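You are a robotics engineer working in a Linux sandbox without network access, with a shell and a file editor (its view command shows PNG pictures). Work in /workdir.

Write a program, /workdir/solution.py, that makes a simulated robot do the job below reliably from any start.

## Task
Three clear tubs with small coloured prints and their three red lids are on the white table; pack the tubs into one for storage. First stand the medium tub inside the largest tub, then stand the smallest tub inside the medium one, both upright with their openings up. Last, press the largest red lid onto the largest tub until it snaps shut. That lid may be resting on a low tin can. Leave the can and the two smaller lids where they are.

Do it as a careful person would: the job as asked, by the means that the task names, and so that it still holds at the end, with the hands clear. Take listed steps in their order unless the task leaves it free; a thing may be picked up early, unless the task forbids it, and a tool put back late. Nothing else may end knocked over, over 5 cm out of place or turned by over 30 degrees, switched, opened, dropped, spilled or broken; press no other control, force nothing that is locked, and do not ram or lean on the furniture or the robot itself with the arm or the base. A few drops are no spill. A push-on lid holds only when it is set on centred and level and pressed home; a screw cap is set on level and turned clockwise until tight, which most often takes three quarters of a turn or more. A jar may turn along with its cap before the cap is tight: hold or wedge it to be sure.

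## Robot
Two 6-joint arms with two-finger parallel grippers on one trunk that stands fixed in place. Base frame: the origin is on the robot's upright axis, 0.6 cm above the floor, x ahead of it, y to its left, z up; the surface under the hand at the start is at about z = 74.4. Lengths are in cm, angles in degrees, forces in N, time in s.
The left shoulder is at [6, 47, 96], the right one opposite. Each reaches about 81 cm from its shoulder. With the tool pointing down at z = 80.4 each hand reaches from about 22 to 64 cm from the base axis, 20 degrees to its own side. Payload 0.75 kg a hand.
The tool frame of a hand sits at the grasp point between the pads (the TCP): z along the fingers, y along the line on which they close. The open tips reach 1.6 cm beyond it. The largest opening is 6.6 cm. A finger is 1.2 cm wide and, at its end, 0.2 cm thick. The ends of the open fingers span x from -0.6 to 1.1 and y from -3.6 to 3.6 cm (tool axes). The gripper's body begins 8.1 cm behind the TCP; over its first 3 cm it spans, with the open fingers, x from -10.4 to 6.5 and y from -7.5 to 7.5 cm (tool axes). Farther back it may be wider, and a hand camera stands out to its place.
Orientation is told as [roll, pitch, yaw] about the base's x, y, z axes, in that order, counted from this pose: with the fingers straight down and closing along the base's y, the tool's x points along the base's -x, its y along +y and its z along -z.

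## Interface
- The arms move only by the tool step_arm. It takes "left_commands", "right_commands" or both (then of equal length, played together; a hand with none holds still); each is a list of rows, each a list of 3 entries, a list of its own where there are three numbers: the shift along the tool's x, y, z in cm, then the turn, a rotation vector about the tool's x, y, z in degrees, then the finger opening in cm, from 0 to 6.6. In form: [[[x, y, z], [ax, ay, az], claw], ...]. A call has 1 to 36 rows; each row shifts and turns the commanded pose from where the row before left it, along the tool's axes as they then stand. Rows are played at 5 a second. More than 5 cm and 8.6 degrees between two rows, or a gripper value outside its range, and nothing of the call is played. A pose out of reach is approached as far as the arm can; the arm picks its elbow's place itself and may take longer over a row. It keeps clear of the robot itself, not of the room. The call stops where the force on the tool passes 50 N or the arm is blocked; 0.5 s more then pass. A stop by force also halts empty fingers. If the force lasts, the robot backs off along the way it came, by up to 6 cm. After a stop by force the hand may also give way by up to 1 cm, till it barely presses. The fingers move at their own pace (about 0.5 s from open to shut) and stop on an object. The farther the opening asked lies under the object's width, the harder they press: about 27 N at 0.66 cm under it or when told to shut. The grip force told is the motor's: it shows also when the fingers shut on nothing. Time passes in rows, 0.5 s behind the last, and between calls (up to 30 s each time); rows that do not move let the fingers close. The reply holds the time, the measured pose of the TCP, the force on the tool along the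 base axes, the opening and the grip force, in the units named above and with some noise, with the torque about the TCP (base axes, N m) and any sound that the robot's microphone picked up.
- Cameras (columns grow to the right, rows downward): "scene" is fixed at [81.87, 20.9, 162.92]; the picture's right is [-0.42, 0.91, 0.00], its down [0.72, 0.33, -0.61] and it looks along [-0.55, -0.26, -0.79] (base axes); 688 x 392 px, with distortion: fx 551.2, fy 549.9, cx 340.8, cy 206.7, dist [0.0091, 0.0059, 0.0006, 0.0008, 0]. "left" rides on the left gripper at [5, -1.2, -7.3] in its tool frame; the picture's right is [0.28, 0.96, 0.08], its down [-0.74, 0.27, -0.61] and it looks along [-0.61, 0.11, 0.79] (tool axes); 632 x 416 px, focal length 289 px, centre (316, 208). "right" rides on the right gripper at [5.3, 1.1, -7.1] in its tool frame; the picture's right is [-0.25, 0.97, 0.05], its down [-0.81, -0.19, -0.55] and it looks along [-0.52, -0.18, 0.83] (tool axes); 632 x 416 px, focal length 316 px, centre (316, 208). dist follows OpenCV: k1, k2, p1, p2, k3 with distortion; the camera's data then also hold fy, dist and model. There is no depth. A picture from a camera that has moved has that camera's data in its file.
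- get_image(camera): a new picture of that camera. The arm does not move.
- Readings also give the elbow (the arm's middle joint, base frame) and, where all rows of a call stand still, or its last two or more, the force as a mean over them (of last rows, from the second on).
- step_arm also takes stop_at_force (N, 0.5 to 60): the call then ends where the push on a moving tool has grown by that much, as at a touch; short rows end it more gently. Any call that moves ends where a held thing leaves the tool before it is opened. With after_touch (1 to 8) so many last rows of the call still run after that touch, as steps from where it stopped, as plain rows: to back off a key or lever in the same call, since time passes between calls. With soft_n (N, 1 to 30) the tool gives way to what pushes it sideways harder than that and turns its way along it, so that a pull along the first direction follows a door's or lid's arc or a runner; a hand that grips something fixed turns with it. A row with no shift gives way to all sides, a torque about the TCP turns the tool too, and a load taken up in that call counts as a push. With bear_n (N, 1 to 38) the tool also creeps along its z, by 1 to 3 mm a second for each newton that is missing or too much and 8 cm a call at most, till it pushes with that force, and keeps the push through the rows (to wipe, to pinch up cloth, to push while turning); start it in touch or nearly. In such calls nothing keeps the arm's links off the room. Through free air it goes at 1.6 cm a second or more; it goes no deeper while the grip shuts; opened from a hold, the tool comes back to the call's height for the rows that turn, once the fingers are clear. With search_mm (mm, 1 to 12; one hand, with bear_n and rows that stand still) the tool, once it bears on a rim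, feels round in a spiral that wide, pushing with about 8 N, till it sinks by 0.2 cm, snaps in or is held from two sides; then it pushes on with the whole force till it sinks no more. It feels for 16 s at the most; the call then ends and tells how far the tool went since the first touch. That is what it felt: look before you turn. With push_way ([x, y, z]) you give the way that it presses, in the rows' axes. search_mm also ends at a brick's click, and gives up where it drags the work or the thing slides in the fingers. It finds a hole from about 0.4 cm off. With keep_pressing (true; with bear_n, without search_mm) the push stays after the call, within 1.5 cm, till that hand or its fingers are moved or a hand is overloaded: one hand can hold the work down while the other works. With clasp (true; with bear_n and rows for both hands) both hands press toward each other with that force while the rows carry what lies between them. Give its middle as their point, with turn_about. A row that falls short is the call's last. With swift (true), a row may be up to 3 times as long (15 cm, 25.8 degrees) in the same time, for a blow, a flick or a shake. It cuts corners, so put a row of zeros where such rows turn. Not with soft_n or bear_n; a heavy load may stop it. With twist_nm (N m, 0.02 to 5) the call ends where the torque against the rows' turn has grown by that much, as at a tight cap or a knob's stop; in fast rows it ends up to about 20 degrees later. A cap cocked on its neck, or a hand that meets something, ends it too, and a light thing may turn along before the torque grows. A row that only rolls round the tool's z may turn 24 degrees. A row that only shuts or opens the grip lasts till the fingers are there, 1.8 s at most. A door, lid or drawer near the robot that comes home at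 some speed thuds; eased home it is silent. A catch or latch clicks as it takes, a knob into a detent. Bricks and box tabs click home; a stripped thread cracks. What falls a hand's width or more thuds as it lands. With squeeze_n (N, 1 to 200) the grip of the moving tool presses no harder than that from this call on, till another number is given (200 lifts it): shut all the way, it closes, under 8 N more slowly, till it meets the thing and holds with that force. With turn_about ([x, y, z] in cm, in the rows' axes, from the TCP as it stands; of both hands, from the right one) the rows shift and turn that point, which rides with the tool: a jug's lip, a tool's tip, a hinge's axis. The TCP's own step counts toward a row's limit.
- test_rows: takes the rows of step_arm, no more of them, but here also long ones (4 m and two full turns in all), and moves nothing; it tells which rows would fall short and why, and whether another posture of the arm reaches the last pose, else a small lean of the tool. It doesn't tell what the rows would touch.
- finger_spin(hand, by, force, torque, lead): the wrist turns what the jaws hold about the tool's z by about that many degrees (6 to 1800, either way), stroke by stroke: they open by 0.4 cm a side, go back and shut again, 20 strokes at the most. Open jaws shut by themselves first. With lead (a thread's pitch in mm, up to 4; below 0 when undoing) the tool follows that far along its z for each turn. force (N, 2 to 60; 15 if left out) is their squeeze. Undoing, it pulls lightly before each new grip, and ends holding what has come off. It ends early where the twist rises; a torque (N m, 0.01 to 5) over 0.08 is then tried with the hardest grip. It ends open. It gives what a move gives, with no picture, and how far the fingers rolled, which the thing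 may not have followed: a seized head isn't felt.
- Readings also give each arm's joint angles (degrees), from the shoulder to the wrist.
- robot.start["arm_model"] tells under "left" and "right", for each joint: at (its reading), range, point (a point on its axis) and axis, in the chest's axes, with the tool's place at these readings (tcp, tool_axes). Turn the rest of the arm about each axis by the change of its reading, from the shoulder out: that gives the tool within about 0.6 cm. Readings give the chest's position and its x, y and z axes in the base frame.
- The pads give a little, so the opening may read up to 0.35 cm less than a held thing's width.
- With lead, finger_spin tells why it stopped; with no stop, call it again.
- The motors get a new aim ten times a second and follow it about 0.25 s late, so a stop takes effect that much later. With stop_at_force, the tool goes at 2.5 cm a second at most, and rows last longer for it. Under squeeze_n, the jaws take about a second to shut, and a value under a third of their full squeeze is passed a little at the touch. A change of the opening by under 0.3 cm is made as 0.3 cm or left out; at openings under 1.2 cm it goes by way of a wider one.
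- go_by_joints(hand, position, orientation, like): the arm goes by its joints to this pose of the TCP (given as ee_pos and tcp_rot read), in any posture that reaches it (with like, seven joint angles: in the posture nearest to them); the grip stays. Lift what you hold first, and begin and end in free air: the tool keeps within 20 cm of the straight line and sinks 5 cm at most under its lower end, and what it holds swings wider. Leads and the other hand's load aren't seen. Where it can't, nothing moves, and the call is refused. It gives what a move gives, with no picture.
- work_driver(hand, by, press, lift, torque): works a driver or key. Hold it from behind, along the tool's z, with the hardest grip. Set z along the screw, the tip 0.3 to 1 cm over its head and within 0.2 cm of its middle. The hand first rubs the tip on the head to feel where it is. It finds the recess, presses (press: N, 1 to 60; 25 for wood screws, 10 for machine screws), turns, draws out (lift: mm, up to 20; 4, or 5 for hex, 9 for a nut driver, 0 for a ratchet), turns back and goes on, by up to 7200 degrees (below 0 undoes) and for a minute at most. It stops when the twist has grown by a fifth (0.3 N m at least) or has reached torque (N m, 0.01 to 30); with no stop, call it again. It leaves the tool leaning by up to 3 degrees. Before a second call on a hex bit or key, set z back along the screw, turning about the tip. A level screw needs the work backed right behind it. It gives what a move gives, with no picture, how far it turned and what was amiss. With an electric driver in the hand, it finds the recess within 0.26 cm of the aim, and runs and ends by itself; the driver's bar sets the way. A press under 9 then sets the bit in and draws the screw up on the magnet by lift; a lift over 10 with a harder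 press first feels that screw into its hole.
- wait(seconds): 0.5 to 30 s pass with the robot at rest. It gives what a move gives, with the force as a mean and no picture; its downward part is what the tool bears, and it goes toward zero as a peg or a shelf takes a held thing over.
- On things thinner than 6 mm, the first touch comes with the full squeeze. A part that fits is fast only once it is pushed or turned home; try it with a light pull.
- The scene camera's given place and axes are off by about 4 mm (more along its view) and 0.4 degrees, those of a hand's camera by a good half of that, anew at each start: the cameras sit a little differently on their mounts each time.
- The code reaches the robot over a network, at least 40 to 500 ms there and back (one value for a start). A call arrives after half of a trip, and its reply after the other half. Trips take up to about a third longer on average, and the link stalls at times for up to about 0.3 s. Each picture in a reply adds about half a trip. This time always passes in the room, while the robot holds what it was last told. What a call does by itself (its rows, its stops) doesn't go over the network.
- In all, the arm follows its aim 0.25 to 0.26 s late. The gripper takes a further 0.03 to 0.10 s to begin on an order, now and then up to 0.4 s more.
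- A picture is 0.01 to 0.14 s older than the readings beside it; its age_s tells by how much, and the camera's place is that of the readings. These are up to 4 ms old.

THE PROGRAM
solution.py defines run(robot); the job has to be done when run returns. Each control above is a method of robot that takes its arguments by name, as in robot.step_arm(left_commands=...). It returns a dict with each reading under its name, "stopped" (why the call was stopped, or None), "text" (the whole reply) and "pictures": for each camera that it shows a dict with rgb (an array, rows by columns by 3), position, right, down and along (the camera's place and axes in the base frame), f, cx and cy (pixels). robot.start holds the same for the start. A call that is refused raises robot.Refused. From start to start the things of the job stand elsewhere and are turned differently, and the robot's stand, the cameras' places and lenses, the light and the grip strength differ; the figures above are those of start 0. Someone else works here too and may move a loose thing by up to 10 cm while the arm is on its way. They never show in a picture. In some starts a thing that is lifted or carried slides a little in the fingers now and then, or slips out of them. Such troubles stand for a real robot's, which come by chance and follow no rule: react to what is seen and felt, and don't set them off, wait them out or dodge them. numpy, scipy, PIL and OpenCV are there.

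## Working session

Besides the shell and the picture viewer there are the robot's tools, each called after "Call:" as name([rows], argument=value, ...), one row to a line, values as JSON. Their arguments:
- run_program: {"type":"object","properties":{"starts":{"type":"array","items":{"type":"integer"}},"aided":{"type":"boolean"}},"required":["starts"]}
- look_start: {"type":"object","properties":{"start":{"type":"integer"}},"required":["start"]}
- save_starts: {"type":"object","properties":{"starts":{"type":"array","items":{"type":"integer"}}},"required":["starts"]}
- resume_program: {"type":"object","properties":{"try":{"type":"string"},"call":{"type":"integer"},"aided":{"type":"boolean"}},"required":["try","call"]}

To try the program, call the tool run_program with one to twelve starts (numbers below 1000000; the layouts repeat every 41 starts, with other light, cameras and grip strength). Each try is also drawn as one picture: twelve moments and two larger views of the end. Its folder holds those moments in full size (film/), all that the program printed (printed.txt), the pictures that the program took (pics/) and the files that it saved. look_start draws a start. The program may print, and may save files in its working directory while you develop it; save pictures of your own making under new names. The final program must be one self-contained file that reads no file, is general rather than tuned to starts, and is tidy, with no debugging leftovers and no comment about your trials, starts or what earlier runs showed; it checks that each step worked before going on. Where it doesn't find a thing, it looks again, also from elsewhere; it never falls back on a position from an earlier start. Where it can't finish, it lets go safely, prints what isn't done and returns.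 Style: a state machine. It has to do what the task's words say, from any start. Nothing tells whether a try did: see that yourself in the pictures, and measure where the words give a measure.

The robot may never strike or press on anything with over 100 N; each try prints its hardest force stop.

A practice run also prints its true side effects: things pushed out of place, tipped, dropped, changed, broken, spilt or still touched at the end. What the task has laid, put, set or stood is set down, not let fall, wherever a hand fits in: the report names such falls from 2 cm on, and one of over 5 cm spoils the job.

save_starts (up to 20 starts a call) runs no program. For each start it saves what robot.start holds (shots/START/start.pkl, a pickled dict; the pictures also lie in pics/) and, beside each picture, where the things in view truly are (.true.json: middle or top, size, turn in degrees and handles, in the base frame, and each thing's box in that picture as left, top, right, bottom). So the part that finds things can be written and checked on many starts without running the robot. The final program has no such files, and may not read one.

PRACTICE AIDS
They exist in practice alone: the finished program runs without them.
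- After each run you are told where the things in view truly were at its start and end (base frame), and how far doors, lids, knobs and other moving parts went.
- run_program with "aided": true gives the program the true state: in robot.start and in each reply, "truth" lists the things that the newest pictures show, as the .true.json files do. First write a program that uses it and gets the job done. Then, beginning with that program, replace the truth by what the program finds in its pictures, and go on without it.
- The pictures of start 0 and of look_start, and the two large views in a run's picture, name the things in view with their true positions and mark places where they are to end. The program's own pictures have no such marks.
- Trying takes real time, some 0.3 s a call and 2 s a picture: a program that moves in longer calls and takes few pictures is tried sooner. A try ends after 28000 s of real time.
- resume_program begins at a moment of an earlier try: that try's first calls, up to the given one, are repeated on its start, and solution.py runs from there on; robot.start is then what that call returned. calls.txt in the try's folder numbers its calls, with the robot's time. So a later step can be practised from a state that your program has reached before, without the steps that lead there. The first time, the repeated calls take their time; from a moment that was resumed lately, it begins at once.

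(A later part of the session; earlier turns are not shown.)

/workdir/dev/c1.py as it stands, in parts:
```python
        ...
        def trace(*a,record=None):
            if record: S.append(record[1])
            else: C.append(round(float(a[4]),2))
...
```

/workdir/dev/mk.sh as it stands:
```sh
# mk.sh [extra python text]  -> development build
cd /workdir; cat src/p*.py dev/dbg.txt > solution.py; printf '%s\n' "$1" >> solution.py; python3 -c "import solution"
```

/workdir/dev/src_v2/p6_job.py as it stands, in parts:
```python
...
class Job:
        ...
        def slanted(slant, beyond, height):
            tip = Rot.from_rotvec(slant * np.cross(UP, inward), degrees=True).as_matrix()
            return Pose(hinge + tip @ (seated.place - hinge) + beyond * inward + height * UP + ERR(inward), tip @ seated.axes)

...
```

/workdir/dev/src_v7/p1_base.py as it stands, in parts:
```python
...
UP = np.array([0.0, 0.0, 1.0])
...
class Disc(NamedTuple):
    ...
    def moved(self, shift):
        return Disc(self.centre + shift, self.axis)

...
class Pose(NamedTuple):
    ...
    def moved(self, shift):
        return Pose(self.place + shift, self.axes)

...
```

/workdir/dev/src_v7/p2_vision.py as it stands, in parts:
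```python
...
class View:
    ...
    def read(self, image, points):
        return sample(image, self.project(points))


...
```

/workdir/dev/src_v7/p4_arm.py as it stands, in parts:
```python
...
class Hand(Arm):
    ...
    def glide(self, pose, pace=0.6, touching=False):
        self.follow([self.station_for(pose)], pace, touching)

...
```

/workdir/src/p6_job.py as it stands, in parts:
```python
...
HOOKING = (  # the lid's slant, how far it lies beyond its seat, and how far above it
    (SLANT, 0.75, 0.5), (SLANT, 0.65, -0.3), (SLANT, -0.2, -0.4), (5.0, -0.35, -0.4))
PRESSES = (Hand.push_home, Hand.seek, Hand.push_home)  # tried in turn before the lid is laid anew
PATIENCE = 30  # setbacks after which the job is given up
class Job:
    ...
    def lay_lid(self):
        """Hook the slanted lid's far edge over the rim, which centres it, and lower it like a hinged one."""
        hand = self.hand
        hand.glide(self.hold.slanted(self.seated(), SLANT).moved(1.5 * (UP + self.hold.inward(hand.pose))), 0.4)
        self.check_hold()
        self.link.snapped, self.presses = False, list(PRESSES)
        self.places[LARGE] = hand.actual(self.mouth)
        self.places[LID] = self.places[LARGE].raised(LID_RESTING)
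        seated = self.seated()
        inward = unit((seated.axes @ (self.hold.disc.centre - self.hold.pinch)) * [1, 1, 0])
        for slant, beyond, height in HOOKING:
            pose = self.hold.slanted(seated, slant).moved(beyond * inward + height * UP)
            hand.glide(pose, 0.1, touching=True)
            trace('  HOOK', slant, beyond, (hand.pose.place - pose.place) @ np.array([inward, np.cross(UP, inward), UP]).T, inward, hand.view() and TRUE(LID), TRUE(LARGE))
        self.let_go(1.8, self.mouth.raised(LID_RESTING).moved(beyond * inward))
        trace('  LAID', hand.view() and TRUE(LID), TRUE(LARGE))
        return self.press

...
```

View /workdir/dev/a.png

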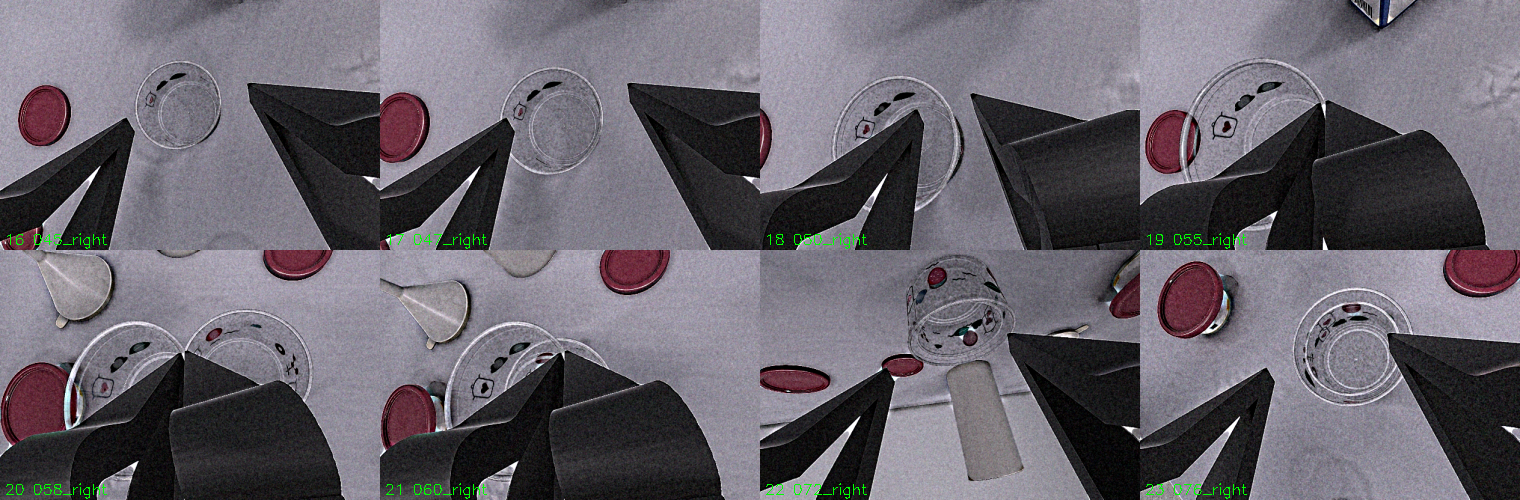

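View /workdir/dev/b.png

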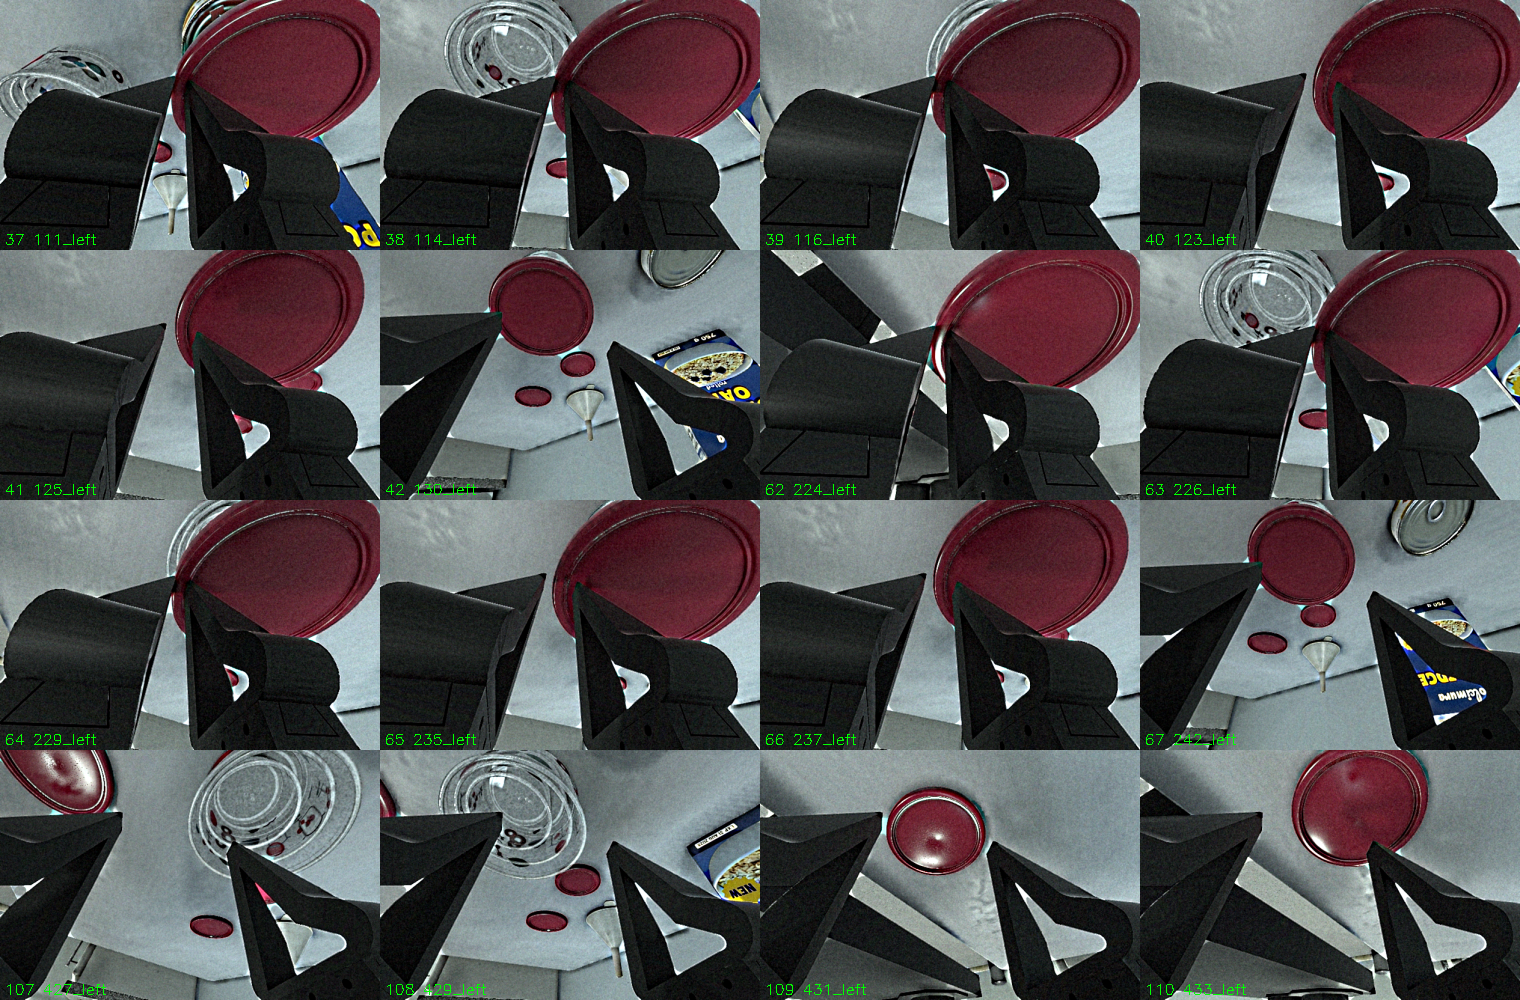

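```bash
cd /workdir; sh dev/mk.sh 'PATIENCE=5'; cat dev/hk.py; cat dev/dbg.txt; grep -n "def slanted" -A12 src/*.py | cut -d- -f3- ; grep -n "def push_home" -A42 src/*.py | cut -d- -f3-; grep -n "^SLANT\|^SIGHT\|^LID\|^LARGE\|^MEDIUM\|^SMALL" src/*.py
```

```text
import re,glob,sys,numpy as np
num=lambda s:np.array([float(x) for x in re.findall(r'-?\d+\.?\d*',s)])
for r in sys.argv[1:]:
  for f in sorted(glob.glob(f'/workdir/runs/{r}_*/trace.txt')):
    H=[]
    for l in open(f):
        if l.startswith('  HOOK'):
            a,b,c=l.split('|');w=num(a)[-3:-1];H.append((num(b),num(c)))
        if l.startswith('  LAID') and H:
            a,b,c=l.split('|');M=np.array([w,[-w[1],w[0]]]);o=lambda h:'%5.2f %5.2f'%tuple(M@(h[0]-h[1])[:2])
            print(f.split('/')[-2][9:],'low',o(H[1]),'| end',o(H[-1]),'| laid',o((num(b),num(c))),'tilt',num(b)[3],'| drag %5.2f %5.2f'%tuple(M@(H[-1][1]-H[0][1])[:2]));H=[]


# ---- development layer ----
import pickle, traceback
np.set_printoptions(precision=2, suppress=True, linewidth=250)
_LOG, _REC, _T = [], [], {}
def trace(*a, record=None):
    _LOG.append(' '.join(str(round(float(x), 2) if isinstance(x, (float, np.floating)) else x) for x in a).replace('array', '').replace('np.float64', ''))
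    if record: _REC.append(record)
def TRUE(kind):
    t = _T.get(kind.name.replace(' tub', ' printed tub'))
    return '' if t is None else f"| true {t['centre'][:2]} {t['centre'][2] - t['size'][2] / 2 + kind.height:.1f} tilt {t['tilt']}"
_see, _see_held = see, see_held
def see(view, kind, guess, leeway, *a):
    d = _see(view, kind, guess, leeway, *a)
    _REC.append(('see', view.n, kind.name, tuple(guess), tuple(leeway), None, d and tuple(d), dict(_T)))
    return d
def see_held(view, kind, guess, pinch):
    d = _see_held(view, kind, guess, pinch)
    _REC.append(('see', view.n, kind.name, tuple(guess), None, pinch, d and tuple(d), dict(_T)))
    return d
_vinit = View.__init__
def _vi(s, picture, shift=0.0):
    _vinit(s, picture, shift); s.n = sum(r[0] == 'view' for r in _REC); _REC.append(('view', dict(s.__dict__))); _LOG.append(f'  view {s.n}')
View.__init__ = _vi
class _Proxy:
    def __init__(s, r): s.r = r; s.start = r.start; s.Refused = r.Refused; s.note(r.start)
    def note(s, x):
        for t in x.get('truth') or []: _T[t['name']] = t
        extra = [l for l in x['text'].split('\n') if not l.startswith(('left_', 'right_', 'chest', 'time', 'every row')) and 'joints allow' not in l]
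        if extra and not x.get('pictures'): _LOG.append('  TEXT ' + ' / '.join(extra)[:300])
        return x
    def __getattr__(s, n): return lambda **k: s.note(getattr(s.r, n)(**k))
def run(robot):
    try: MAIN(_Proxy(robot))
    except Exception: _LOG.append(traceback.format_exc()); raise
    finally: open('trace.txt', 'w').write('\n'.join(_LOG) + '\n'); pickle.dump(_REC, open('rec.pkl', 'wb'))
def MAIN(robot): Job(robot).run()
def mini(robot, side, opening=0):
    h = Hand.__new__(Hand); h.link = Link(robot); h.side = side; h.shoulder = np.array([6, 47 if side == "left" else -47, 96.]); h.camera_shift = np.zeros(3); h.opening = opening
    h.sag = np.array([0, -1.6, -0.48, 0, 0, 0]); h.friction = np.array([0.15, 1.34, 0.42, 0.14, 0.18, 0.15]); h.anchored = False; h.command = h.joints + (h.sag + h.friction * [0, 1, 0, 0, 0, 0]) * h.lag_scale(h.joints); return h
src/p5_plan.py:59:    def slanted(self, pose, slant):
        """The pose raised by tipping the held thing about its far edge."""
        hinge = self.pinch + 2 * (self.disc.centre - self.pinch)
        tip = Rot.from_rotvec(slant * unit(np.cross(self.disc.axis, hinge - self.pinch)), degrees=True).as_matrix()
        return Pose(pose.place + pose.axes @ (hinge - tip @ hinge), pose.axes @ tip)

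    def berth(self, kind, pose, rims):
        """The shift from a pose at which the tub and the outer finger have room in the rims, as low as may be."""
        rise = np.arange(0, 5, 0.25)[:, None]
        finger = np.r_[[0.75, 0.7, 1.6] + rise * [0.2, 0.42, -1], [-0.22, 0.7, 1.6] + rise * [-0.36, 0.42, -1]]
        goal, shifts = pose.to_base(self.disc), lattice(span(0.8, 0.1), span(0.8, 0.1), np.arange(0.5, 1.25, 0.1))
        points = pose.place + (finger * [1, -self.side, 1]) @ pose.axes.T + shifts[:, None]
        room = np.full(len(shifts), np.inf)
src/p4_arm.py:245:    def push_home(self):
        """Push down harder and harder until something snaps, gives way or the force is at its limit; then lift off."""
        rest, touch, per_newton = self.command, self.pose, self.yielding(1)
        try:
            for force in (6, 10, 14, 18, 22, 26, 32, 40):
                self.play([rest + force * per_newton] * 2)
                trace('  press', force, self.pose.place - touch.place, self.reading('contact_force'), self.link.snapped)
                if self.link.snapped or self.pose.place[2] < touch.place[2] - 2:
                    break
        except Setback:
            self.anchor()
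        else:
            self.play([(rest + self.command) / 2, rest])
        self.glide(touch.moved(2 * UP), 0.3)

    def seek(self):
        """Feel round in a spiral while pushing down, until what is under the fingers sinks in; then lift off."""
        self.anchored = False
        self.link.call("step_arm", bear_n=32, search_mm=8, push_way=(-UP @ self.pose.axes).tolist(),
                       **{f"{self.side}_commands": self.rows_through([self.command] * 5)})
        self.anchor()

    def grip(self, opening):
        self.opening = opening
        self.play([self.command] * 3, squeeze_n=SQUEEZE)
        trace('  grip', opening, self.pose.place, 'w', self.reading('width'), self.reading('gripper_force'))


src/p1_base.py:32:LARGE = Kind("large tub", 5.63, 6.7, 1.0, 3.0)
src/p1_base.py:33:MEDIUM = Kind("medium tub", 4.68, 5.5, 0.95, 3.0)
src/p1_base.py:34:SMALL = Kind("small tub", 3.53, 4.3, 0.95, 3.0)
src/p1_base.py:35:LID = Kind("large lid", 5.68, 1.0, 0.5, 5.0)
src/p1_base.py:38:LID_OUTLINE = ((6.05, -1.0), (6.0, -0.15), (5.85, 0))  # radius and height of the lid's edges
src/p1_base.py:39:LID_RESTING = 0.8                                      # top of a loose, seated lid above the tub's rim
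src/p5_plan.py:6:SIGHT = 2.5       # from how far above its working pose the hand takes the deciding look
src/p5_plan.py:7:SLANT = 9.0       # of the lid while its far edge is hooked over the rim
```

Call:
run_program(starts=[1061,1039,1024], aided=true)

```text
start 1061: the program ran to its end; ended at 330 s after 234 calls; force stops 2, the hardest at 54 N; side effects: none; picture: runs/052_start1061/film.png
truly, at the start (base frame, cm): medium printed tub middle [50.2, -12.0, 76.9], turned 162.0 degrees; tub large top [48.3, 4.1, 74.4], turned 130.0 degrees; small printed tub middle [23.4, -8.8, 76.3], turned -12.0 degrees; tub medium top [50.2, -12.0, 74.4], turned 162.0 degrees; large printed tub middle [48.3, 4.1, 77.5], turned 130.0 degrees; large lid middle [52.5, 20.5, 78.0], turned -102.0 degrees; can of tuna middle [52.5, 20.5, 76.0], turned -102.0 degrees; small lid middle [63.8, -1.8, 74.6], turned -45.0 degrees; medium lid middle [67.1, -19.3, 74.6], turned -105.0 degrees
truly, at the end (base frame, cm): medium printed tub middle [47.3, 4.7, 77.2], turned -151.0 degrees; large printed tub middle [47.8, 4.6, 77.5], turned 126.0 degrees
truly, parts that move: kitchen scale tare button slides from 0 (shut) to 2 (open) mm: -0 at the start, -0 to -0 on the way, -0 at the end
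press: the lid does not snap
press: the lid does not snap
press: the lid does not snap
Done: the tubs are nested and the lid is snapped on.

start 1039: the program ran to its end; ended at 264 s after 173 calls; force stops 0; side effects: none; picture: runs/052_start1039/film.png
truly, at the start (base frame, cm): medium printed tub middle [62.6, -29.1, 77.5], turned -152.0 degrees; tub large top [54.4, -6.6, 75.0], turned -62.0 degrees; small printed tub middle [39.3, -1.0, 76.9], turned -31.0 degrees; tub medium top [62.6, -29.1, 75.0], turned -152.0 degrees; large printed tub middle [54.4, -6.6, 78.1], turned -62.0 degrees; porridge oats box middle [49.9, -67.4, 84.7], turned -93.0 degrees; large lid middle [52.4, 14.9, 78.7], turned -50.0 degrees; can of tuna middle [52.4, 14.9, 76.6], turned -50.0 degrees; microwave door middle [45.0, -114.3, 105.8], turned to 0.0 degrees (shut 0.0, open 100.0)
truly, at the end (base frame, cm): medium printed tub middle [54.6, -6.4, 77.8], turned -117.0 degrees; small printed tub middle [54.9, -6.9, 77.5], turned -94.0 degrees; large printed tub middle [54.5, -6.9, 78.1], turned -63.0 degrees; porridge oats box middle [49.9, -67.4, 84.7], turned -93.0 degrees; washing-up liquid pump middle [65.4, -46.8, 92.6], slid to -0.0 (shut 0.0, open 1.3)
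truly, parts that move: microwave door turns from 0 (shut) to 100 (open) degrees: 0 at the start, 0 to 0 on the way, 0 at the end; kitchen scale tare button slides from 0 (shut) to 2 (open) mm: -0 at the start, -0 to -0 on the way, -0 at the end; washing-up liquid pump slides from 0 (shut) to 13 (open) mm: -0 at the start, -0 to -0 on the way, -0 at the end
scout: what was taken for the large tub is of another size
scout: the large tub stands elsewhere than planned for
Done: the tubs are nested and the lid is snapped on.

start 1024: the program ran to its end; ended at 276 s after 185 calls; force stops 0; side effects: none; picture: runs/052_start1024/film.png
truly, at the start (base frame, cm): medium printed tub middle [62.3, -21.1, 77.6], turned 32.0 degrees; tub large top [44.2, 5.1, 75.1], turned 111.0 degrees; small printed tub middle [35.8, -8.3, 77.0], turned 8.0 degrees; tub medium top [62.3, -21.1, 75.1], turned 32.0 degrees; large printed tub middle [44.2, 5.1, 78.2], turned 111.0 degrees; porridge oats box middle [63.3, -52.2, 85.3], turned -111.0 degrees; large lid middle [43.3, 22.0, 78.8], turned -104.0 degrees; can of tuna middle [43.3, 22.0, 76.7], turned -104.0 degrees; small lid middle [75.4, 4.1, 75.3], turned -42.0 degrees
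truly, at the end (base frame, cm): medium printed tub middle [43.5, 5.7, 77.9], turned 94.0 degrees; large printed tub middle [43.8, 5.3, 78.2], turned 114.0 degrees; kitchen scale middle [25.0, 64.5, 75.7], turned -37.0 degrees; porridge oats box middle [63.3, -52.2, 85.3], turned -111.0 degrees; can of tuna middle [43.4, 22.0, 76.7], turned -104.0 degrees
approach: the medium tub is not seen where it was
lay_lid: the left arm stopped in row 5 (left hand): the held thing left the tool; the commanded pose is now the measured one
approach: the large lid lies otherwise than planned for
Done: the tubs are nested and the lid is snapped on.
```

```bash
cd /workdir/dev; python3 hk.py 052 049 | head -30; grep -n "HOOK\|LAID\|AFTER\|SHIFT\|held\|stays\|^[a-z]" ../runs/052_start1061/trace.txt | sed -n '25,90p' | cut -c1-210
```

```text
1024 low  0.49 -0.15 | end  0.10 -0.01 | laid  0.00  0.00 tilt 0.0 | drag -0.42 -0.16
1039 low  0.50 -0.02 | end  0.03  0.14 | laid  0.03  0.14 tilt 0.0 | drag -0.58 -0.04
1061 low  0.25  0.13 | end -0.31 -0.01 | laid -0.41  0.02 tilt 2.0 | drag -0.26  0.19
1061 low  0.56  0.15 | end -0.07  0.12 | laid -0.03 -0.10 tilt 0.0 | drag -0.54 -0.05
1013 low  0.41 -0.18 | end -0.01  0.10 | laid  0.00  0.00 tilt 0.0 | drag -0.89 -0.34
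1020 low  0.53  0.08 | end  0.00  0.00 | laid  0.00  0.00 tilt 0.0 | drag -0.63 -0.06
128 low  0.63  0.01 | end  0.10 -0.03 | laid  0.19 -0.06 tilt 2.0 | drag -0.66 -0.11
141 low  0.76 -0.33 | end -0.15 -0.28 | laid -0.23 -0.16 tilt 2.0 | drag -0.23 -0.16
161 low  0.85 -0.06 | end  0.25 -0.13 | laid  0.13 -0.07 tilt 3.0 | drag -0.41 -0.02
162 low  0.72 -0.02 | end  0.00  0.00 | laid  0.00  0.00 tilt 0.0 | drag -0.39 -0.13
163 low  0.54  0.02 | end  0.00  0.00 | laid  0.00  0.00 tilt 0.0 | drag -0.63  0.01
164 low  0.76  0.01 | end  0.22 -0.01 | laid  0.22 -0.01 tilt 2.0 | drag -0.67  0.03
165 low  0.81  0.00 | end  0.09  0.05 | laid  0.00  0.00 tilt 0.0 | drag -0.40 -0.11
166 low  0.78 -0.11 | end  0.09  0.05 | laid  0.00  0.00 tilt 0.0 | drag -0.49 -0.54
404:  AFTER | true [47.4, 4.1] 81.7 tilt 2 | true [47.7, 4.2] 80.8 tilt 0 0
433:  AFTER | true [48.5, 4.5] 81.7 tilt 2 | true [48.7, 4.6] 80.8 tilt 0 0
476:  AFTER | true [48.4, 4.6] 81.7 tilt 2 | true [48.7, 4.7] 80.8 tilt 0 0
518:  held (([-0.11, -0.08, -0.24]), ([ 1.  , -2.49, -0.11])) | true [48.3, 4.5] 85.1 tilt 5
527:  held (([-0.08, -0.08, -0.24]), ([ 0.83, -2.45, -0.09])) | true [33.2, -3.3] 84.7 tilt 5
546:  stays [-0.15 -0.05 -0.21] 1 follows True | true [32.7, -3.3] 75.1 tilt 0
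620:  held (([-0.41, -0.09,  0.06]), ([-0.62,  0.16,  0.11])) | true [32.5, -3.6] 84.8 tilt 1
628:  held (([-0.42, -0.07,  0.07]), ([-0.57,  0.16,  0.1 ])) | true [55.4, 10.4] 85.1 tilt 0
636:  SHIFT 0.04
643:  held (([-0.33, -0.05,  0.07]), ([-0.26,  0.3 ,  0.05])) | true [49.6, 5.3] 84.0 tilt 8
647:  HOOK 9.0 0.75 [ 0.01  0.1  -0.21] [ 0.96  0.28 -0.  ] | true [49.1, 5.0] 82.9 tilt 8 | true [48.5, 4.6] 80.8 tilt 0
651:  HOOK 9.0 0.65 [ 0.    0.04 -0.06] [ 0.96  0.28 -0.  ] | true [49.0, 4.9] 82.2 tilt 8 | true [48.5, 4.6] 80.8 tilt 0
655:  HOOK 9.0 -0.2 [-0.07  0.   -0.  ] [ 0.96  0.28 -0.  ] | true [48.1, 4.6] 82.3 tilt 7 | true [48.1, 4.5] 80.8 tilt 0
659:  HOOK 5.0 -0.35 [-0.06  0.05 -0.05] [ 0.96  0.28 -0.  ] | true [47.9, 4.5] 82.0 tilt 3 | true [48.0, 4.4] 80.8 tilt 0
675:  stays [ 0.06  0.06 -0.3 ] 1 follows True | true [48.0, 4.4] 81.5 tilt 0
681:  LAID | true [48.0, 4.4] 81.5 tilt 0 | true [48.0, 4.5] 80.8 tilt 0
708:  AFTER | true [47.8, 4.6] 81.1 tilt 0 | true [47.8, 4.6] 80.8 tilt 0 1
```

```bash
cd /workdir/dev; sed -n '325,404p' ../runs/052_start1061/trace.txt | grep -v "^  view" | cut -c1-200 | head -70; sed -n '/def grasp/,/def carry/p' ../src/p6_job.py; grep -n "def mouth" -B1 -A12 ../src/p6_job.py; grep -n "self.mouth =" -B22 -A8 ../src/p6_job.py | sed -n '25,80p'
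```

```text
  held (([-0.27, -0.04,  0.05]), ([ 0.12,  0.1 , -0.02])) | true [53.7, 21.0] 85.0 tilt 1
STATE carry 139.1
  route 1 [-38.06  55.49  10.07  -3.93 -12.66 -31.16]
  move left [50.04  8.07 86.4 ] err [ 0.1  -0.15 -0.23] lag [-0.06 -1.09  0.17 -0.29 -0.34  0.65] way [-1.  1. -1. -1.  1.  1.] F [-23.   17.7  -1.9] w 0.75 j4 54
   cand [ 0.02 -0.24  0.02] [0.09 0.04] score 1.0 stray 0.07 vote 0.19
   found 1.0
  held (([-0.24, -0.06,  0.04]), ([ 0.01,  0.1 , -0.  ])) | true [55.2, 9.8] 84.8 tilt 1
   cand [ 0.52 -0.15 -0.36] [ 1.79 -0.01] score 0.61 stray 0.58 vote 0.21
   cand [ 1.39 -0.08 -0.13] [-0.26 -1.46] score 0.36 stray 0.38 vote 0.18
   cand [ 0.65  0.42 -0.31] [-1.07 -1.34] score 0.46 stray 0.52 vote 0.18
   cand [0.78 1.11 0.04] [-0.52 -1.35] score 0.38 stray 0.39 vote 0.17
   cand [0.05 0.04 0.05] [ 0.53 -0.37] score 0.57 stray 0.17 vote 0.16
   found 0.58
  saw large tub [48.67  3.86 81.24] [4.97 3.76] | true [48.1, 4.1] 80.8 tilt 0
  SHIFT 0.56
STATE lay_lid 141.2
  move left [44.59  3.01 86.51] err [ 0.14  0.07 -0.16] lag [-0.2  -0.82 -0.27 -0.46 -0.17 -0.26] way [-1.  1. -1. -1.  1. -1.] F [-22.9  20.9  -2.3] w 0.75 j4 50
   cand [ 0.01 -0.23  0.05] [ 0.08 -0.05] score 1.0 stray 0.12 vote 0.23
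   found 1.0
  held (([-0.22, -0.08,  0.01]), ([-0.07,  0.06,  0.01])) | true [49.4, 4.7] 83.9 tilt 8
  move left [43.75  2.65 85.67] err [-0.02  0.01  0.01] lag [-0.09 -3.12  0.37 -0.41 -0.39 -0.11] way [-1. -1.  1. -1. -1. -0.] F [ 23.7 -21.7  -1.2] w 0.75 j4 52
  HOOK 9.0 0.75 [-0.01  0.02  0.01] [ 0.95  0.3  -0.  ] | true [48.6, 4.3] 83.1 tilt 8 | true [48.1, 4.1] 80.8 tilt 0
  move left [43.47  2.78 84.42] err [-0.2   0.17 -0.44] lag [-0.01 -0.76 -0.03 -0.22 -0.45  0.29] way [-0.  1.  1. -1. -1.  1.] F [-11.1  11.5   2.5] w 0.73 j4 53
  HOOK 9.0 0.65 [-0.14  0.23 -0.44] [ 0.95  0.3  -0.  ] | true [48.3, 4.5] 82.0 tilt 6 | true [48.1, 4.3] 80.8 tilt 0
  move left [42.91  2.36 84.72] err [ 0.05  0.01 -0.04] lag [-0.11 -3.48  1.03 -0.3  -0.91  0.1 ] way [-1. -1.  1.  0. -1. -1.] F [ 23.7 -21.6  -3.9] w 0.73 j4 55
  HOOK 9.0 -0.2 [ 0.05 -0.   -0.04] [ 0.95  0.3  -0.  ] | true [47.8, 4.1] 82.4 tilt 5 | true [47.8, 4.2] 80.8 tilt 0
  move left [42.41  2.38 84.1 ] err [-0.1   0.18  0.09] lag [-0.15 -2.51 -0.51  0.04  0.   -0.05] way [-1. -1.  1.  1. -1. -1.] F [ 20.1 -20.8  -3. ] w 0.73 j4 59
  HOOK 5.0 -0.35 [-0.04  0.2   0.09] [ 0.95  0.3  -0.  ] | true [47.5, 4.1] 82.2 tilt 2 | true [47.8, 4.2] 80.8 tilt 0
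  grip 1.8 [42.42  2.38 84.1 ] w 1.83 0.1
   cand [ 0.04  0.15 -0.09] [-0.98 -3.  ] score 1.0 stray 0.54 vote 0.26
   found 0.97
  move left [42.36  2.4  85.71] err [-0.05  0.02  0.11] lag [ 0.14 -2.77 -0.95 -0.15  0.2  -0.03] way [ 0. -1. -1. -0.  1. -1.] F [ 0.3  0.3 -8. ] w 1.83 j4 59
   cand [-0.12 -0.06  0.03] [0.18 0.23] score 1.0 stray 0.21 vote 0.38
   found 1.0
   cand [-0.19 -0.14 -1.  ] [-4.48 -3.89] score 0.98 stray 1.52 vote 0.17
   cand [-0.25  0.28 -0.31] [-1.95 -6.38] score 0.7 stray 0.82 vote 0.17
   cand [-0.12  0.04 -1.13] [1.85 4.2 ] score 0.7 stray 1.68 vote 0.15
   cand [-0.28  0.27 -0.11] [-3.84 -7.61] score 0.72 stray 0.87 vote 0.12
   cand [-0.14  0.12 -0.95] [1.55 6.92] score 0.61 stray 1.51 vote 0.11
   found 0.75
  stays [ 0.04  0.15 -0.09] 1 follows True | true [47.4, 4.1] 81.7 tilt 2
   cand [-0.12 -0.06  0.03] [0.18 0.23] score 1.0 stray 0.21 vote 0.38
   found 1.0
  move left [42.47  2.4  87.21] err [0.06 0.02 0.11] lag [ 0.1  -2.9  -0.68 -0.12  0.12 -0.05] way [ 0. -1. -1.  1.  1. -1.] F [ 2.1 -1.7 -7.6] w 1.83 j4 58
  LAID | true [47.4, 4.1] 81.7 tilt 2 | true [47.8, 4.2] 80.8 tilt 0
STATE press 158.2
  route 1 [-44.43  50.15  16.45  -0.   -12.    -5.57]
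  move left [44.42  8.96 92.82] err [-0.04  0.25 -0.09] lag [ 0.07 -2.52 -0.2  -0.07  0.16 -0.07] way [ 1. -1.  1.  1.  1. -1.] F [ 17.1 -18.2   1. ] w 6.6 j4 70
   cand [-0.2  -0.08 -0.24] [-3.28 -1.29] score 0.95 stray 0.44 vote 0.54
   found 0.93
  saw large lid [47.03  3.64 82.07] [1.22 2.48] | true [47.4, 4.1] 81.7 tilt 2
  move left [45.81  5.48 89.35] err [-0.08 -0.01  0.03] lag [-0.11 -0.57 -0.39 -0.21 -0.79  0.21] way [-1.  1. -1. -1. -1.  1.] F [-16.7  18.1  -1. ] w 6.6 j4 63
   cand [-0.19  0.    0.03] [-0.46  0.44] score 1.0 stray 0.16 vote 0.38
   found 1.0
  saw large lid [47.1   3.87 81.96] [0.76 2.92] | true [47.4, 4.1] 81.7 tilt 2
  move left [47.37  3.66 85.19] err [-0.03 -0.07 -0.  ] lag [-0.04 -0.6  -0.46  0.01 -0.47 -0.05] way [-1.  1. -1.  1. -1. -1.] F [-19.3  19.4   0.3] w 0.0 j4 57
  move left [47.38  3.66 83.2 ] err [0.01 0.03 0.01] lag [-0.05 -0.49  0.27 -0.09 -0.39 -0.03] way [-0.  1.  1. -0. -1.  1.] F [ 4.7 -4.7  5.9] w 0.0 j4 58
  press 6 [ 0.01 -0.03 -0.06] [ 14.3 -13.6  17.2] False
  press 10 [ 0.   -0.02 -0.06] [ 1.6 -1.  16.8] False
  press 14 [ 0.   -0.02 -0.07] [-2.5  2.4 22.3] False
  press 18 [ 0.01 -0.03 -0.09] [ 14.5 -14.7  30.1] False
  press 22 [ 0.   -0.01 -0.1 ] [-6.7  5.3 31.9] False
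  press 26 [-0.01 -0.01 -0.11] [ 4.4 -4.4 36.4] False
  TEXT stops so far: 1, the hardest at 54 N / stopped in row 2 (left hand): the force on the tool passed its limit at 54 N (the readings are from after the stop); the commanded pose is now the measure
  TEXT stops so far: 1, the hardest at 54 N
  TEXT stops so far: 1, the hardest at 54 N
  move left [47.32  3.64 85.05] err [-0.06 -0.02 -0.15] lag [ 0.1  -3.12 -0.74 -0.    0.15 -0.1 ] way [ 0. -1. -1.  1.  1. -1.] F [-2.5  2.9 -7.9] w 0.0 j4 57
  AFTER | true [47.4, 4.1] 81.7 tilt 2 | true [47.7, 4.2] 80.8 tilt 0 0
    def grasp(self):
        """Pinch the rim and lift the thing."""
        kind, hand = self.kind, self.hand
        above = self.transfer.hold.pose(self.source.raised(SIGHT), self.transfer.pick_yaw)
        pose = above.moved(-SIGHT * self.places[kind].levelled().axis)
        if kind is LID:
            if self.source.centre[2] > self.planner.table + 2.5 and LARGE not in self.planner.around(self.source):
                pose = pose.moved(INSET * self.transfer.hold.side * pose.axes[:, 1])
            hand.glide(pose.moved(-0.2 * UP), 0.15, touching=True)
            hand.relax()
            trace('  touch', hand.pose.place - pose.place)
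        else:
            self.planner.table, self.table_measured = self.places[kind].centre[2] - kind.height, True
            hand.glide(pose, 0.25, touching=True)
        if hand.pose.place[2] > pose.place[2] + 0.6:
            raise self.failure_here(f"the fingers do not get down over the {kind.name}")
        hand.grip(0.0)
        if not 0.1 < hand.reading("width") < 1.2:
            raise self.failure_here(f"the fingers missed the rim of the {kind.name}")
        self.hold = self.transfer.hold
        del self.places[kind]
        hand.glide(pose.moved(self.planner.lift(kind, self.source)), 0.5)
        self.check_hold()
        return self.carry

    def carry(self):
47-        self.presses = []                   # the ways of pressing that are still to be tried on the laid lid
48-        self.table_measured = False
49-        self.may_be_inside = False          # whether a tub that is lost from sight may be in the large one
50-
51-    def run(self):
52-        state, setbacks = self.begin, 0
53-        while state:
--
285-                self.transfer = option
286-                return self.scout if option.goal is goal else self.approach
287-        del self.places[kind]
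288-        self.doubts.append((kind, source.centre))
289-        raise Setback(f"no hand can bring the {kind.name} to the large tub")
290-
291-    def scout(self):
292-        """Measure the large tub with the empty hand from the very pose in which the load will hide it.
293-
294-        The hand's true axes are some degrees off their readings, so only a look from that pose is exact.
295-        """
296-        kind, hold, yaw = self.kind, self.transfer.hold, self.transfer.place_yaw
297-        hand = hold.hand
298-        self.reach_out(hand, hand.station_for(hold.viewing(hold.pose(self.transfer.goal, yaw), STANDOFF)))
299-        rim = self.look(LARGE, ROUGH)
300-        if apart(self.places[LARGE].centre, self.transfer.goal.centre) > 3.5:
301-            raise Setback("the large tub stands elsewhere than planned for")
302-        slant = SLANT * (kind is LID)
303-        hand.glide(hold.slanted(hold.pose(rim.raised(SIGHT + 1.5), yaw), slant))
304-        rim = self.look(LARGE, NEAR)
305-        hand.glide(hold.slanted(hold.pose(rim.raised(SIGHT), yaw), slant), 0.4)
306-        view = hand.view()
307:        self.mouth = self.look(LARGE, CLOSE, view)
308-        for inner in self.nested:
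309-            self.stands_inside(inner, view)
310-        self.beside = hold.aside(hold.pose(self.mouth, yaw).moved(self.planner.hover(kind, self.mouth)), peek(kind))
311-        hand.glide(self.beside)
312-        self.glimpse = self.look(LARGE, WIDE)
313-        return self.approach
314-
315-    def approach(self):
```

```bash
cd /workdir/dev; cat > hk2.py <<'E'
import re,glob,sys,numpy as np
num=lambda s:np.array([float(x) for x in re.findall(r'-?\d+\.?\d*',s)])
for r in sys.argv[1:]:
  for f in sorted(glob.glob(f'/workdir/runs/{r}_*/trace.txt')):
    H=[];out=None
    for l in open(f):
        if l.startswith('  HOOK'):
            a,b,c=l.split('|');a=num(a);w=a[-3:-1];H.append((num(b),num(c),a[4]))
        if l.startswith('  LAID') and H:
            H=H[-4:];a,b,c=l.split('|');M=np.array([w,[-w[1],w[0]]]);o=lambda h:'%5.2f %5.2f'%tuple(M@(h[0]-h[1])[:2])
            out=' '.join(map(str,(r,f.split('/')[-2][9:].rjust(4),'dz',' '.join('%5.2f'%h[2] for h in H),'| tilt',' '.join('%2d'%h[0][3] for h in H),'| far',' '.join('%4.1f'%(h[0][2]-h[1][2]-.7-.1*h[0][3]) for h in H),'| low',o(H[1]),'end',o(H[-1]),'laid',o((num(b),num(c))))));H=[]
        if l.startswith('  AFTER') and out: print(out,'SNAP' if l.strip()[-1]=='1' else '----');out=None
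E
python3 hk2.py 038 039 040 041 049 052 | head -70
```

```text
038  128 dz -0.15 -0.07 -0.04 -0.16 | tilt  8  8  7  2 | far  0.6 -0.1  0.0  0.0 | low  0.58 -0.14 end  0.17 -0.15 laid  0.17 -0.15 SNAP
038  131 dz -0.32 -0.02  0.22  0.21 | tilt  8  8  8  3 | far  0.4 -0.1  0.1  0.2 | low  0.62  0.15 end -0.05  0.13 laid -0.05  0.13 SNAP
038  132 dz -0.18 -0.10  0.07  0.03 | tilt  7  6  6  2 | far  0.6  0.1  0.2  0.3 | low  0.32 -0.18 end -0.05  0.09 laid  0.00  0.00 SNAP
038  133 dz -0.16  0.07 -0.14 -0.35 | tilt  9  9  7  1 | far  0.5  0.0  0.1  0.1 | low  0.81  0.01 end  0.09  0.05 laid  0.00  0.00 SNAP
038  134 dz -0.04  0.12 -0.12 -0.06 | tilt  9  8  6  3 | far  0.5  0.0 -0.0  0.1 | low  0.54  0.01 end  0.09 -0.04 laid  0.00  0.00 SNAP
038  136 dz  0.10 -0.26 -0.12 -0.46 | tilt  9  7  6  1 | far  0.7  0.0  0.2  0.1 | low  0.85 -0.02 end  0.00  0.00 laid  0.00  0.00 SNAP
038  137 dz  0.18 -0.18 -0.07  0.04 | tilt  8  7  7  3 | far  1.0 -0.0  0.1  0.2 | low  0.72 -0.02 end -0.09 -0.05 laid -0.09 -0.05 SNAP
038  138 dz  0.13 -0.14  0.06  0.12 | tilt  7  7  6  2 | far  1.0  0.0  0.3  0.3 | low  0.58  0.03 end  0.00  0.00 laid  0.00  0.00 SNAP
038  139 dz  0.38 -0.11 -0.13 -0.02 | tilt  8  7  6  1 | far  1.2 -0.0  0.1  0.4 | low  0.71  0.12 end -0.07  0.07 laid -0.07  0.07 SNAP
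038  140 dz -0.11  0.05 -0.11  0.16 | tilt  8  8  7  1 | far  0.7  0.0 -0.0  0.6 | low  0.47 -0.16 end  0.07  0.12 laid  0.00  0.00 SNAP
038  141 dz  0.00  0.00 -0.10 -0.09 | tilt  8  7  6  2 | far  0.7 -0.0 -0.0  0.1 | low  0.69 -0.11 end  0.18 -0.13 laid  0.18 -0.13 SNAP
040  135 dz -0.06  0.10 -0.18 -0.18 | tilt  9  8  7  2 | far  0.5  0.0 -0.1  0.1 | low  0.54 -0.01 end  0.13  0.05 laid  0.00  0.00 SNAP
041  142 dz -0.15  0.02 -0.14 -0.11 | tilt  9  8  7  3 | far  0.4  0.0 -0.1  0.0 | low  0.63  0.05 end  0.14  0.17 laid  0.00  0.00 SNAP
041  143 dz -0.30 -0.39 -0.02 -0.28 | tilt  6  6  5  1 | far  0.9 -0.0  0.5  0.3 | low  0.54 -0.15 end  0.05 -0.09 laid  0.00  0.00 SNAP
041  144 dz  0.15  0.23 -0.12  0.04 | tilt  7  7  5  2 | far  0.9  0.2  0.0  0.2 | low  0.66  0.10 end -0.03 -0.10 laid  0.00  0.00 SNAP
041  145 dz -0.21 -0.23 -0.08 -0.13 | tilt  9  7  6  2 | far  0.5  0.0  0.3  0.2 | low  0.65 -0.30 end  0.05 -0.09 laid -0.09 -0.05 SNAP
041  146 dz  0.26 -0.02  0.06 -0.02 | tilt  8  7  6  1 | far  1.0  0.1  0.2  0.4 | low  0.50 -0.05 end -0.10  0.17 laid -0.10  0.17 SNAP
041  147 dz -0.13 -0.07 -0.06  0.05 | tilt  7  7  7  2 | far  0.8  0.0 -0.1  0.2 | low  0.51  0.02 end  0.19  0.05 laid  0.19  0.05 SNAP
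041  148 dz  0.12  0.06  0.18  0.03 | tilt  8  7  7  3 | far  0.8  0.0  0.1  0.0 | low  0.60 -0.11 end  0.20 -0.00 laid  0.20 -0.00 SNAP
041  149 dz  0.08  0.03  0.16  0.08 | tilt  9  9  9  5 | far  1.0  0.1  0.1  0.1 | low  0.50  0.02 end  0.00  0.00 laid  0.00  0.00 SNAP
041  150 dz -0.03  0.08 -0.02  0.02 | tilt  8  8  7  3 | far  0.8  0.1  0.1  0.2 | low  0.53  0.09 end  0.03  0.14 laid  0.05 -0.09 SNAP
041  151 dz  0.44  0.14  0.15 -0.19 | tilt  9  9  8  4 | far  1.1  0.1  0.2  0.1 | low  0.72  0.06 end  0.04 -0.14 laid  0.00  0.00 SNAP
041  152 dz -0.06  0.03 -0.09 -0.08 | tilt  9  9  6  3 | far  0.7 -0.0  0.3  0.2 | low  0.62  0.13 end  0.05  0.09 laid  0.00  0.00 SNAP
041  153 dz  0.10  0.00 -0.06 -0.02 | tilt  9  9  7  3 | far  0.9  0.0  0.1  0.1 | low  0.76  0.04 end  0.00  0.00 laid  0.00  0.00 SNAP
049 1013 dz -0.29 -0.09 -0.08 -0.13 | tilt  7  6  5  1 | far  0.5 -0.0  0.2  0.2 | low  0.41 -0.18 end -0.01  0.10 laid  0.00  0.00 SNAP
049 1020 dz  0.33  0.01  0.13  0.17 | tilt  8  8  8  4 | far  1.1  0.0  0.1  0.2 | low  0.53  0.08 end  0.00  0.00 laid  0.00  0.00 SNAP
049  128 dz -0.07 -0.02 -0.03 -0.10 | tilt  7  7  7  2 | far  0.7  0.0 -0.1  0.0 | low  0.63  0.01 end  0.10 -0.03 laid  0.19 -0.06 SNAP
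049  141 dz  0.09  0.07  0.00 -0.06 | tilt  8  8  7  3 | far  0.9  0.0  0.1  0.2 | low  0.76 -0.33 end -0.15 -0.28 laid -0.23 -0.16 ----
049  161 dz -0.13  0.16  0.09  0.05 | tilt 10 10 10  5 | far  0.5  0.0 -0.2  0.0 | low  0.85 -0.06 end  0.25 -0.13 laid  0.13 -0.07 SNAP
049  162 dz -0.00 -0.07 -0.02 -0.26 | tilt  6  6  6  2 | far  1.1  0.3  0.3  0.1 | low  0.72 -0.02 end  0.00  0.00 laid  0.00  0.00 SNAP
049  163 dz -0.37  0.06  0.07  0.06 | tilt  7  7  7  2 | far  0.5  0.2  0.1  0.3 | low  0.54  0.02 end  0.00  0.00 laid  0.00  0.00 SNAP
049  164 dz  0.08 -0.00  0.05  0.07 | tilt 11  8  8  4 | far  0.4  0.1  0.1  0.1 | low  0.76  0.01 end  0.22 -0.01 laid  0.22 -0.01 SNAP
049  165 dz  0.01 -0.14 -0.06 -0.27 | tilt  9  9  9  3 | far  0.8 -0.1 -0.1  0.0 | low  0.81  0.00 end  0.09  0.05 laid  0.00  0.00 SNAP
049  166 dz  0.06 -0.02 -0.12 -0.15 | tilt  9  8  6  3 | far  0.8  0.0  0.4  0.1 | low  0.78 -0.11 end  0.09  0.05 laid  0.00  0.00 SNAP
052 1024 dz  0.06  0.07  0.10 -0.12 | tilt  8  8  7  2 | far  0.8  0.0  0.2  0.2 | low  0.49 -0.15 end  0.10 -0.01 laid  0.00  0.00 SNAP
052 1039 dz  0.05 -0.08  0.05 -0.12 | tilt  7  7  7  2 | far  1.0  0.1  0.1  0.1 | low  0.50 -0.02 end  0.03  0.14 laid  0.03  0.14 SNAP
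052 1061 dz  0.01 -0.44 -0.04  0.09 | tilt  8  6  5  2 | far  0.8 -0.1  0.4  0.5 | low  0.25  0.13 end -0.31 -0.01 laid -0.41  0.02 ----
052 1061 dz -0.21 -0.06 -0.00 -0.05 | tilt  8  8  7  3 | far  0.6 -0.1  0.1  0.2 | low  0.56  0.15 end -0.07  0.12 laid -0.03 -0.10 SNAP
```

```bash
cd /workdir; python3 - <<'E'
f='src/p6_job.py';s=open(f).read()
a='''        for slant, beyond, height in HOOKING:
            pose = self.hold.slanted(seated, slant).moved(beyond * inward + height * UP)
            hand.glide(pose, 0.1, touching=True)
'''
b='''        reached = np.inf  # the hand must not rise again, since that would lift the far edge off the rim
        for slant, beyond, height in HOOKING:
            height = np.clip(reached, -HOOK_DEPTH, height)
            pose = self.hold.slanted(seated, slant).moved(beyond * inward + height * UP)
            hand.glide(pose, 0.1, touching=True)
            reached = height + hand.pose.place[2] - pose.place[2]
'''
assert a in s;s=s.replace(a,b)
a='PRESSES = (';s=s.replace(a,'HOOK_DEPTH = 0.75  # the hand is never aimed farther below the seat than this\n'+a,1)
open(f,'w').write(s)
E
sh dev/mk.sh 'PATIENCE=16'; sed -n '/def glide/,/def push_home/p' src/p4_arm.py | head -75
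```

```text
    def glide(self, pose, pace=0.6, touching=False):
        self.follow([self.station_for(pose)], pace, touching)

    def settle(self, pose, tolerance, tries=4):
        """Go to a pose, and again until the readings are within the tolerance of it."""
        for _ in range(tries):
            self.glide(pose)
            if norm(self.pose.place - pose.place) < tolerance:
                break

    def relax(self):
        """Command the pose that the arm is in, so that it no longer pushes."""
        self.play([self.joints + self.sag * self.lag_scale(self.joints)])

    def wriggle(self):
        """Roll to and fro about the fingers."""
        self.play([self.command + [0, 0, 0, 0, 0, roll] for roll in (6, -1, -7, 0, 7, 0, -6, 0)])

    def yielding(self, force):
        """How far the commands have to lie beyond the joints for the tool to push down with this force."""
        joints = self.joints
        levers = np.degrees(self.pose_at(joints - np.eye(6) / 2).place - self.pose_at(joints + np.eye(6) / 2).place)
        return COMPLIANCE * force * levers[:, 2] / 100

    def push_home(self):
```

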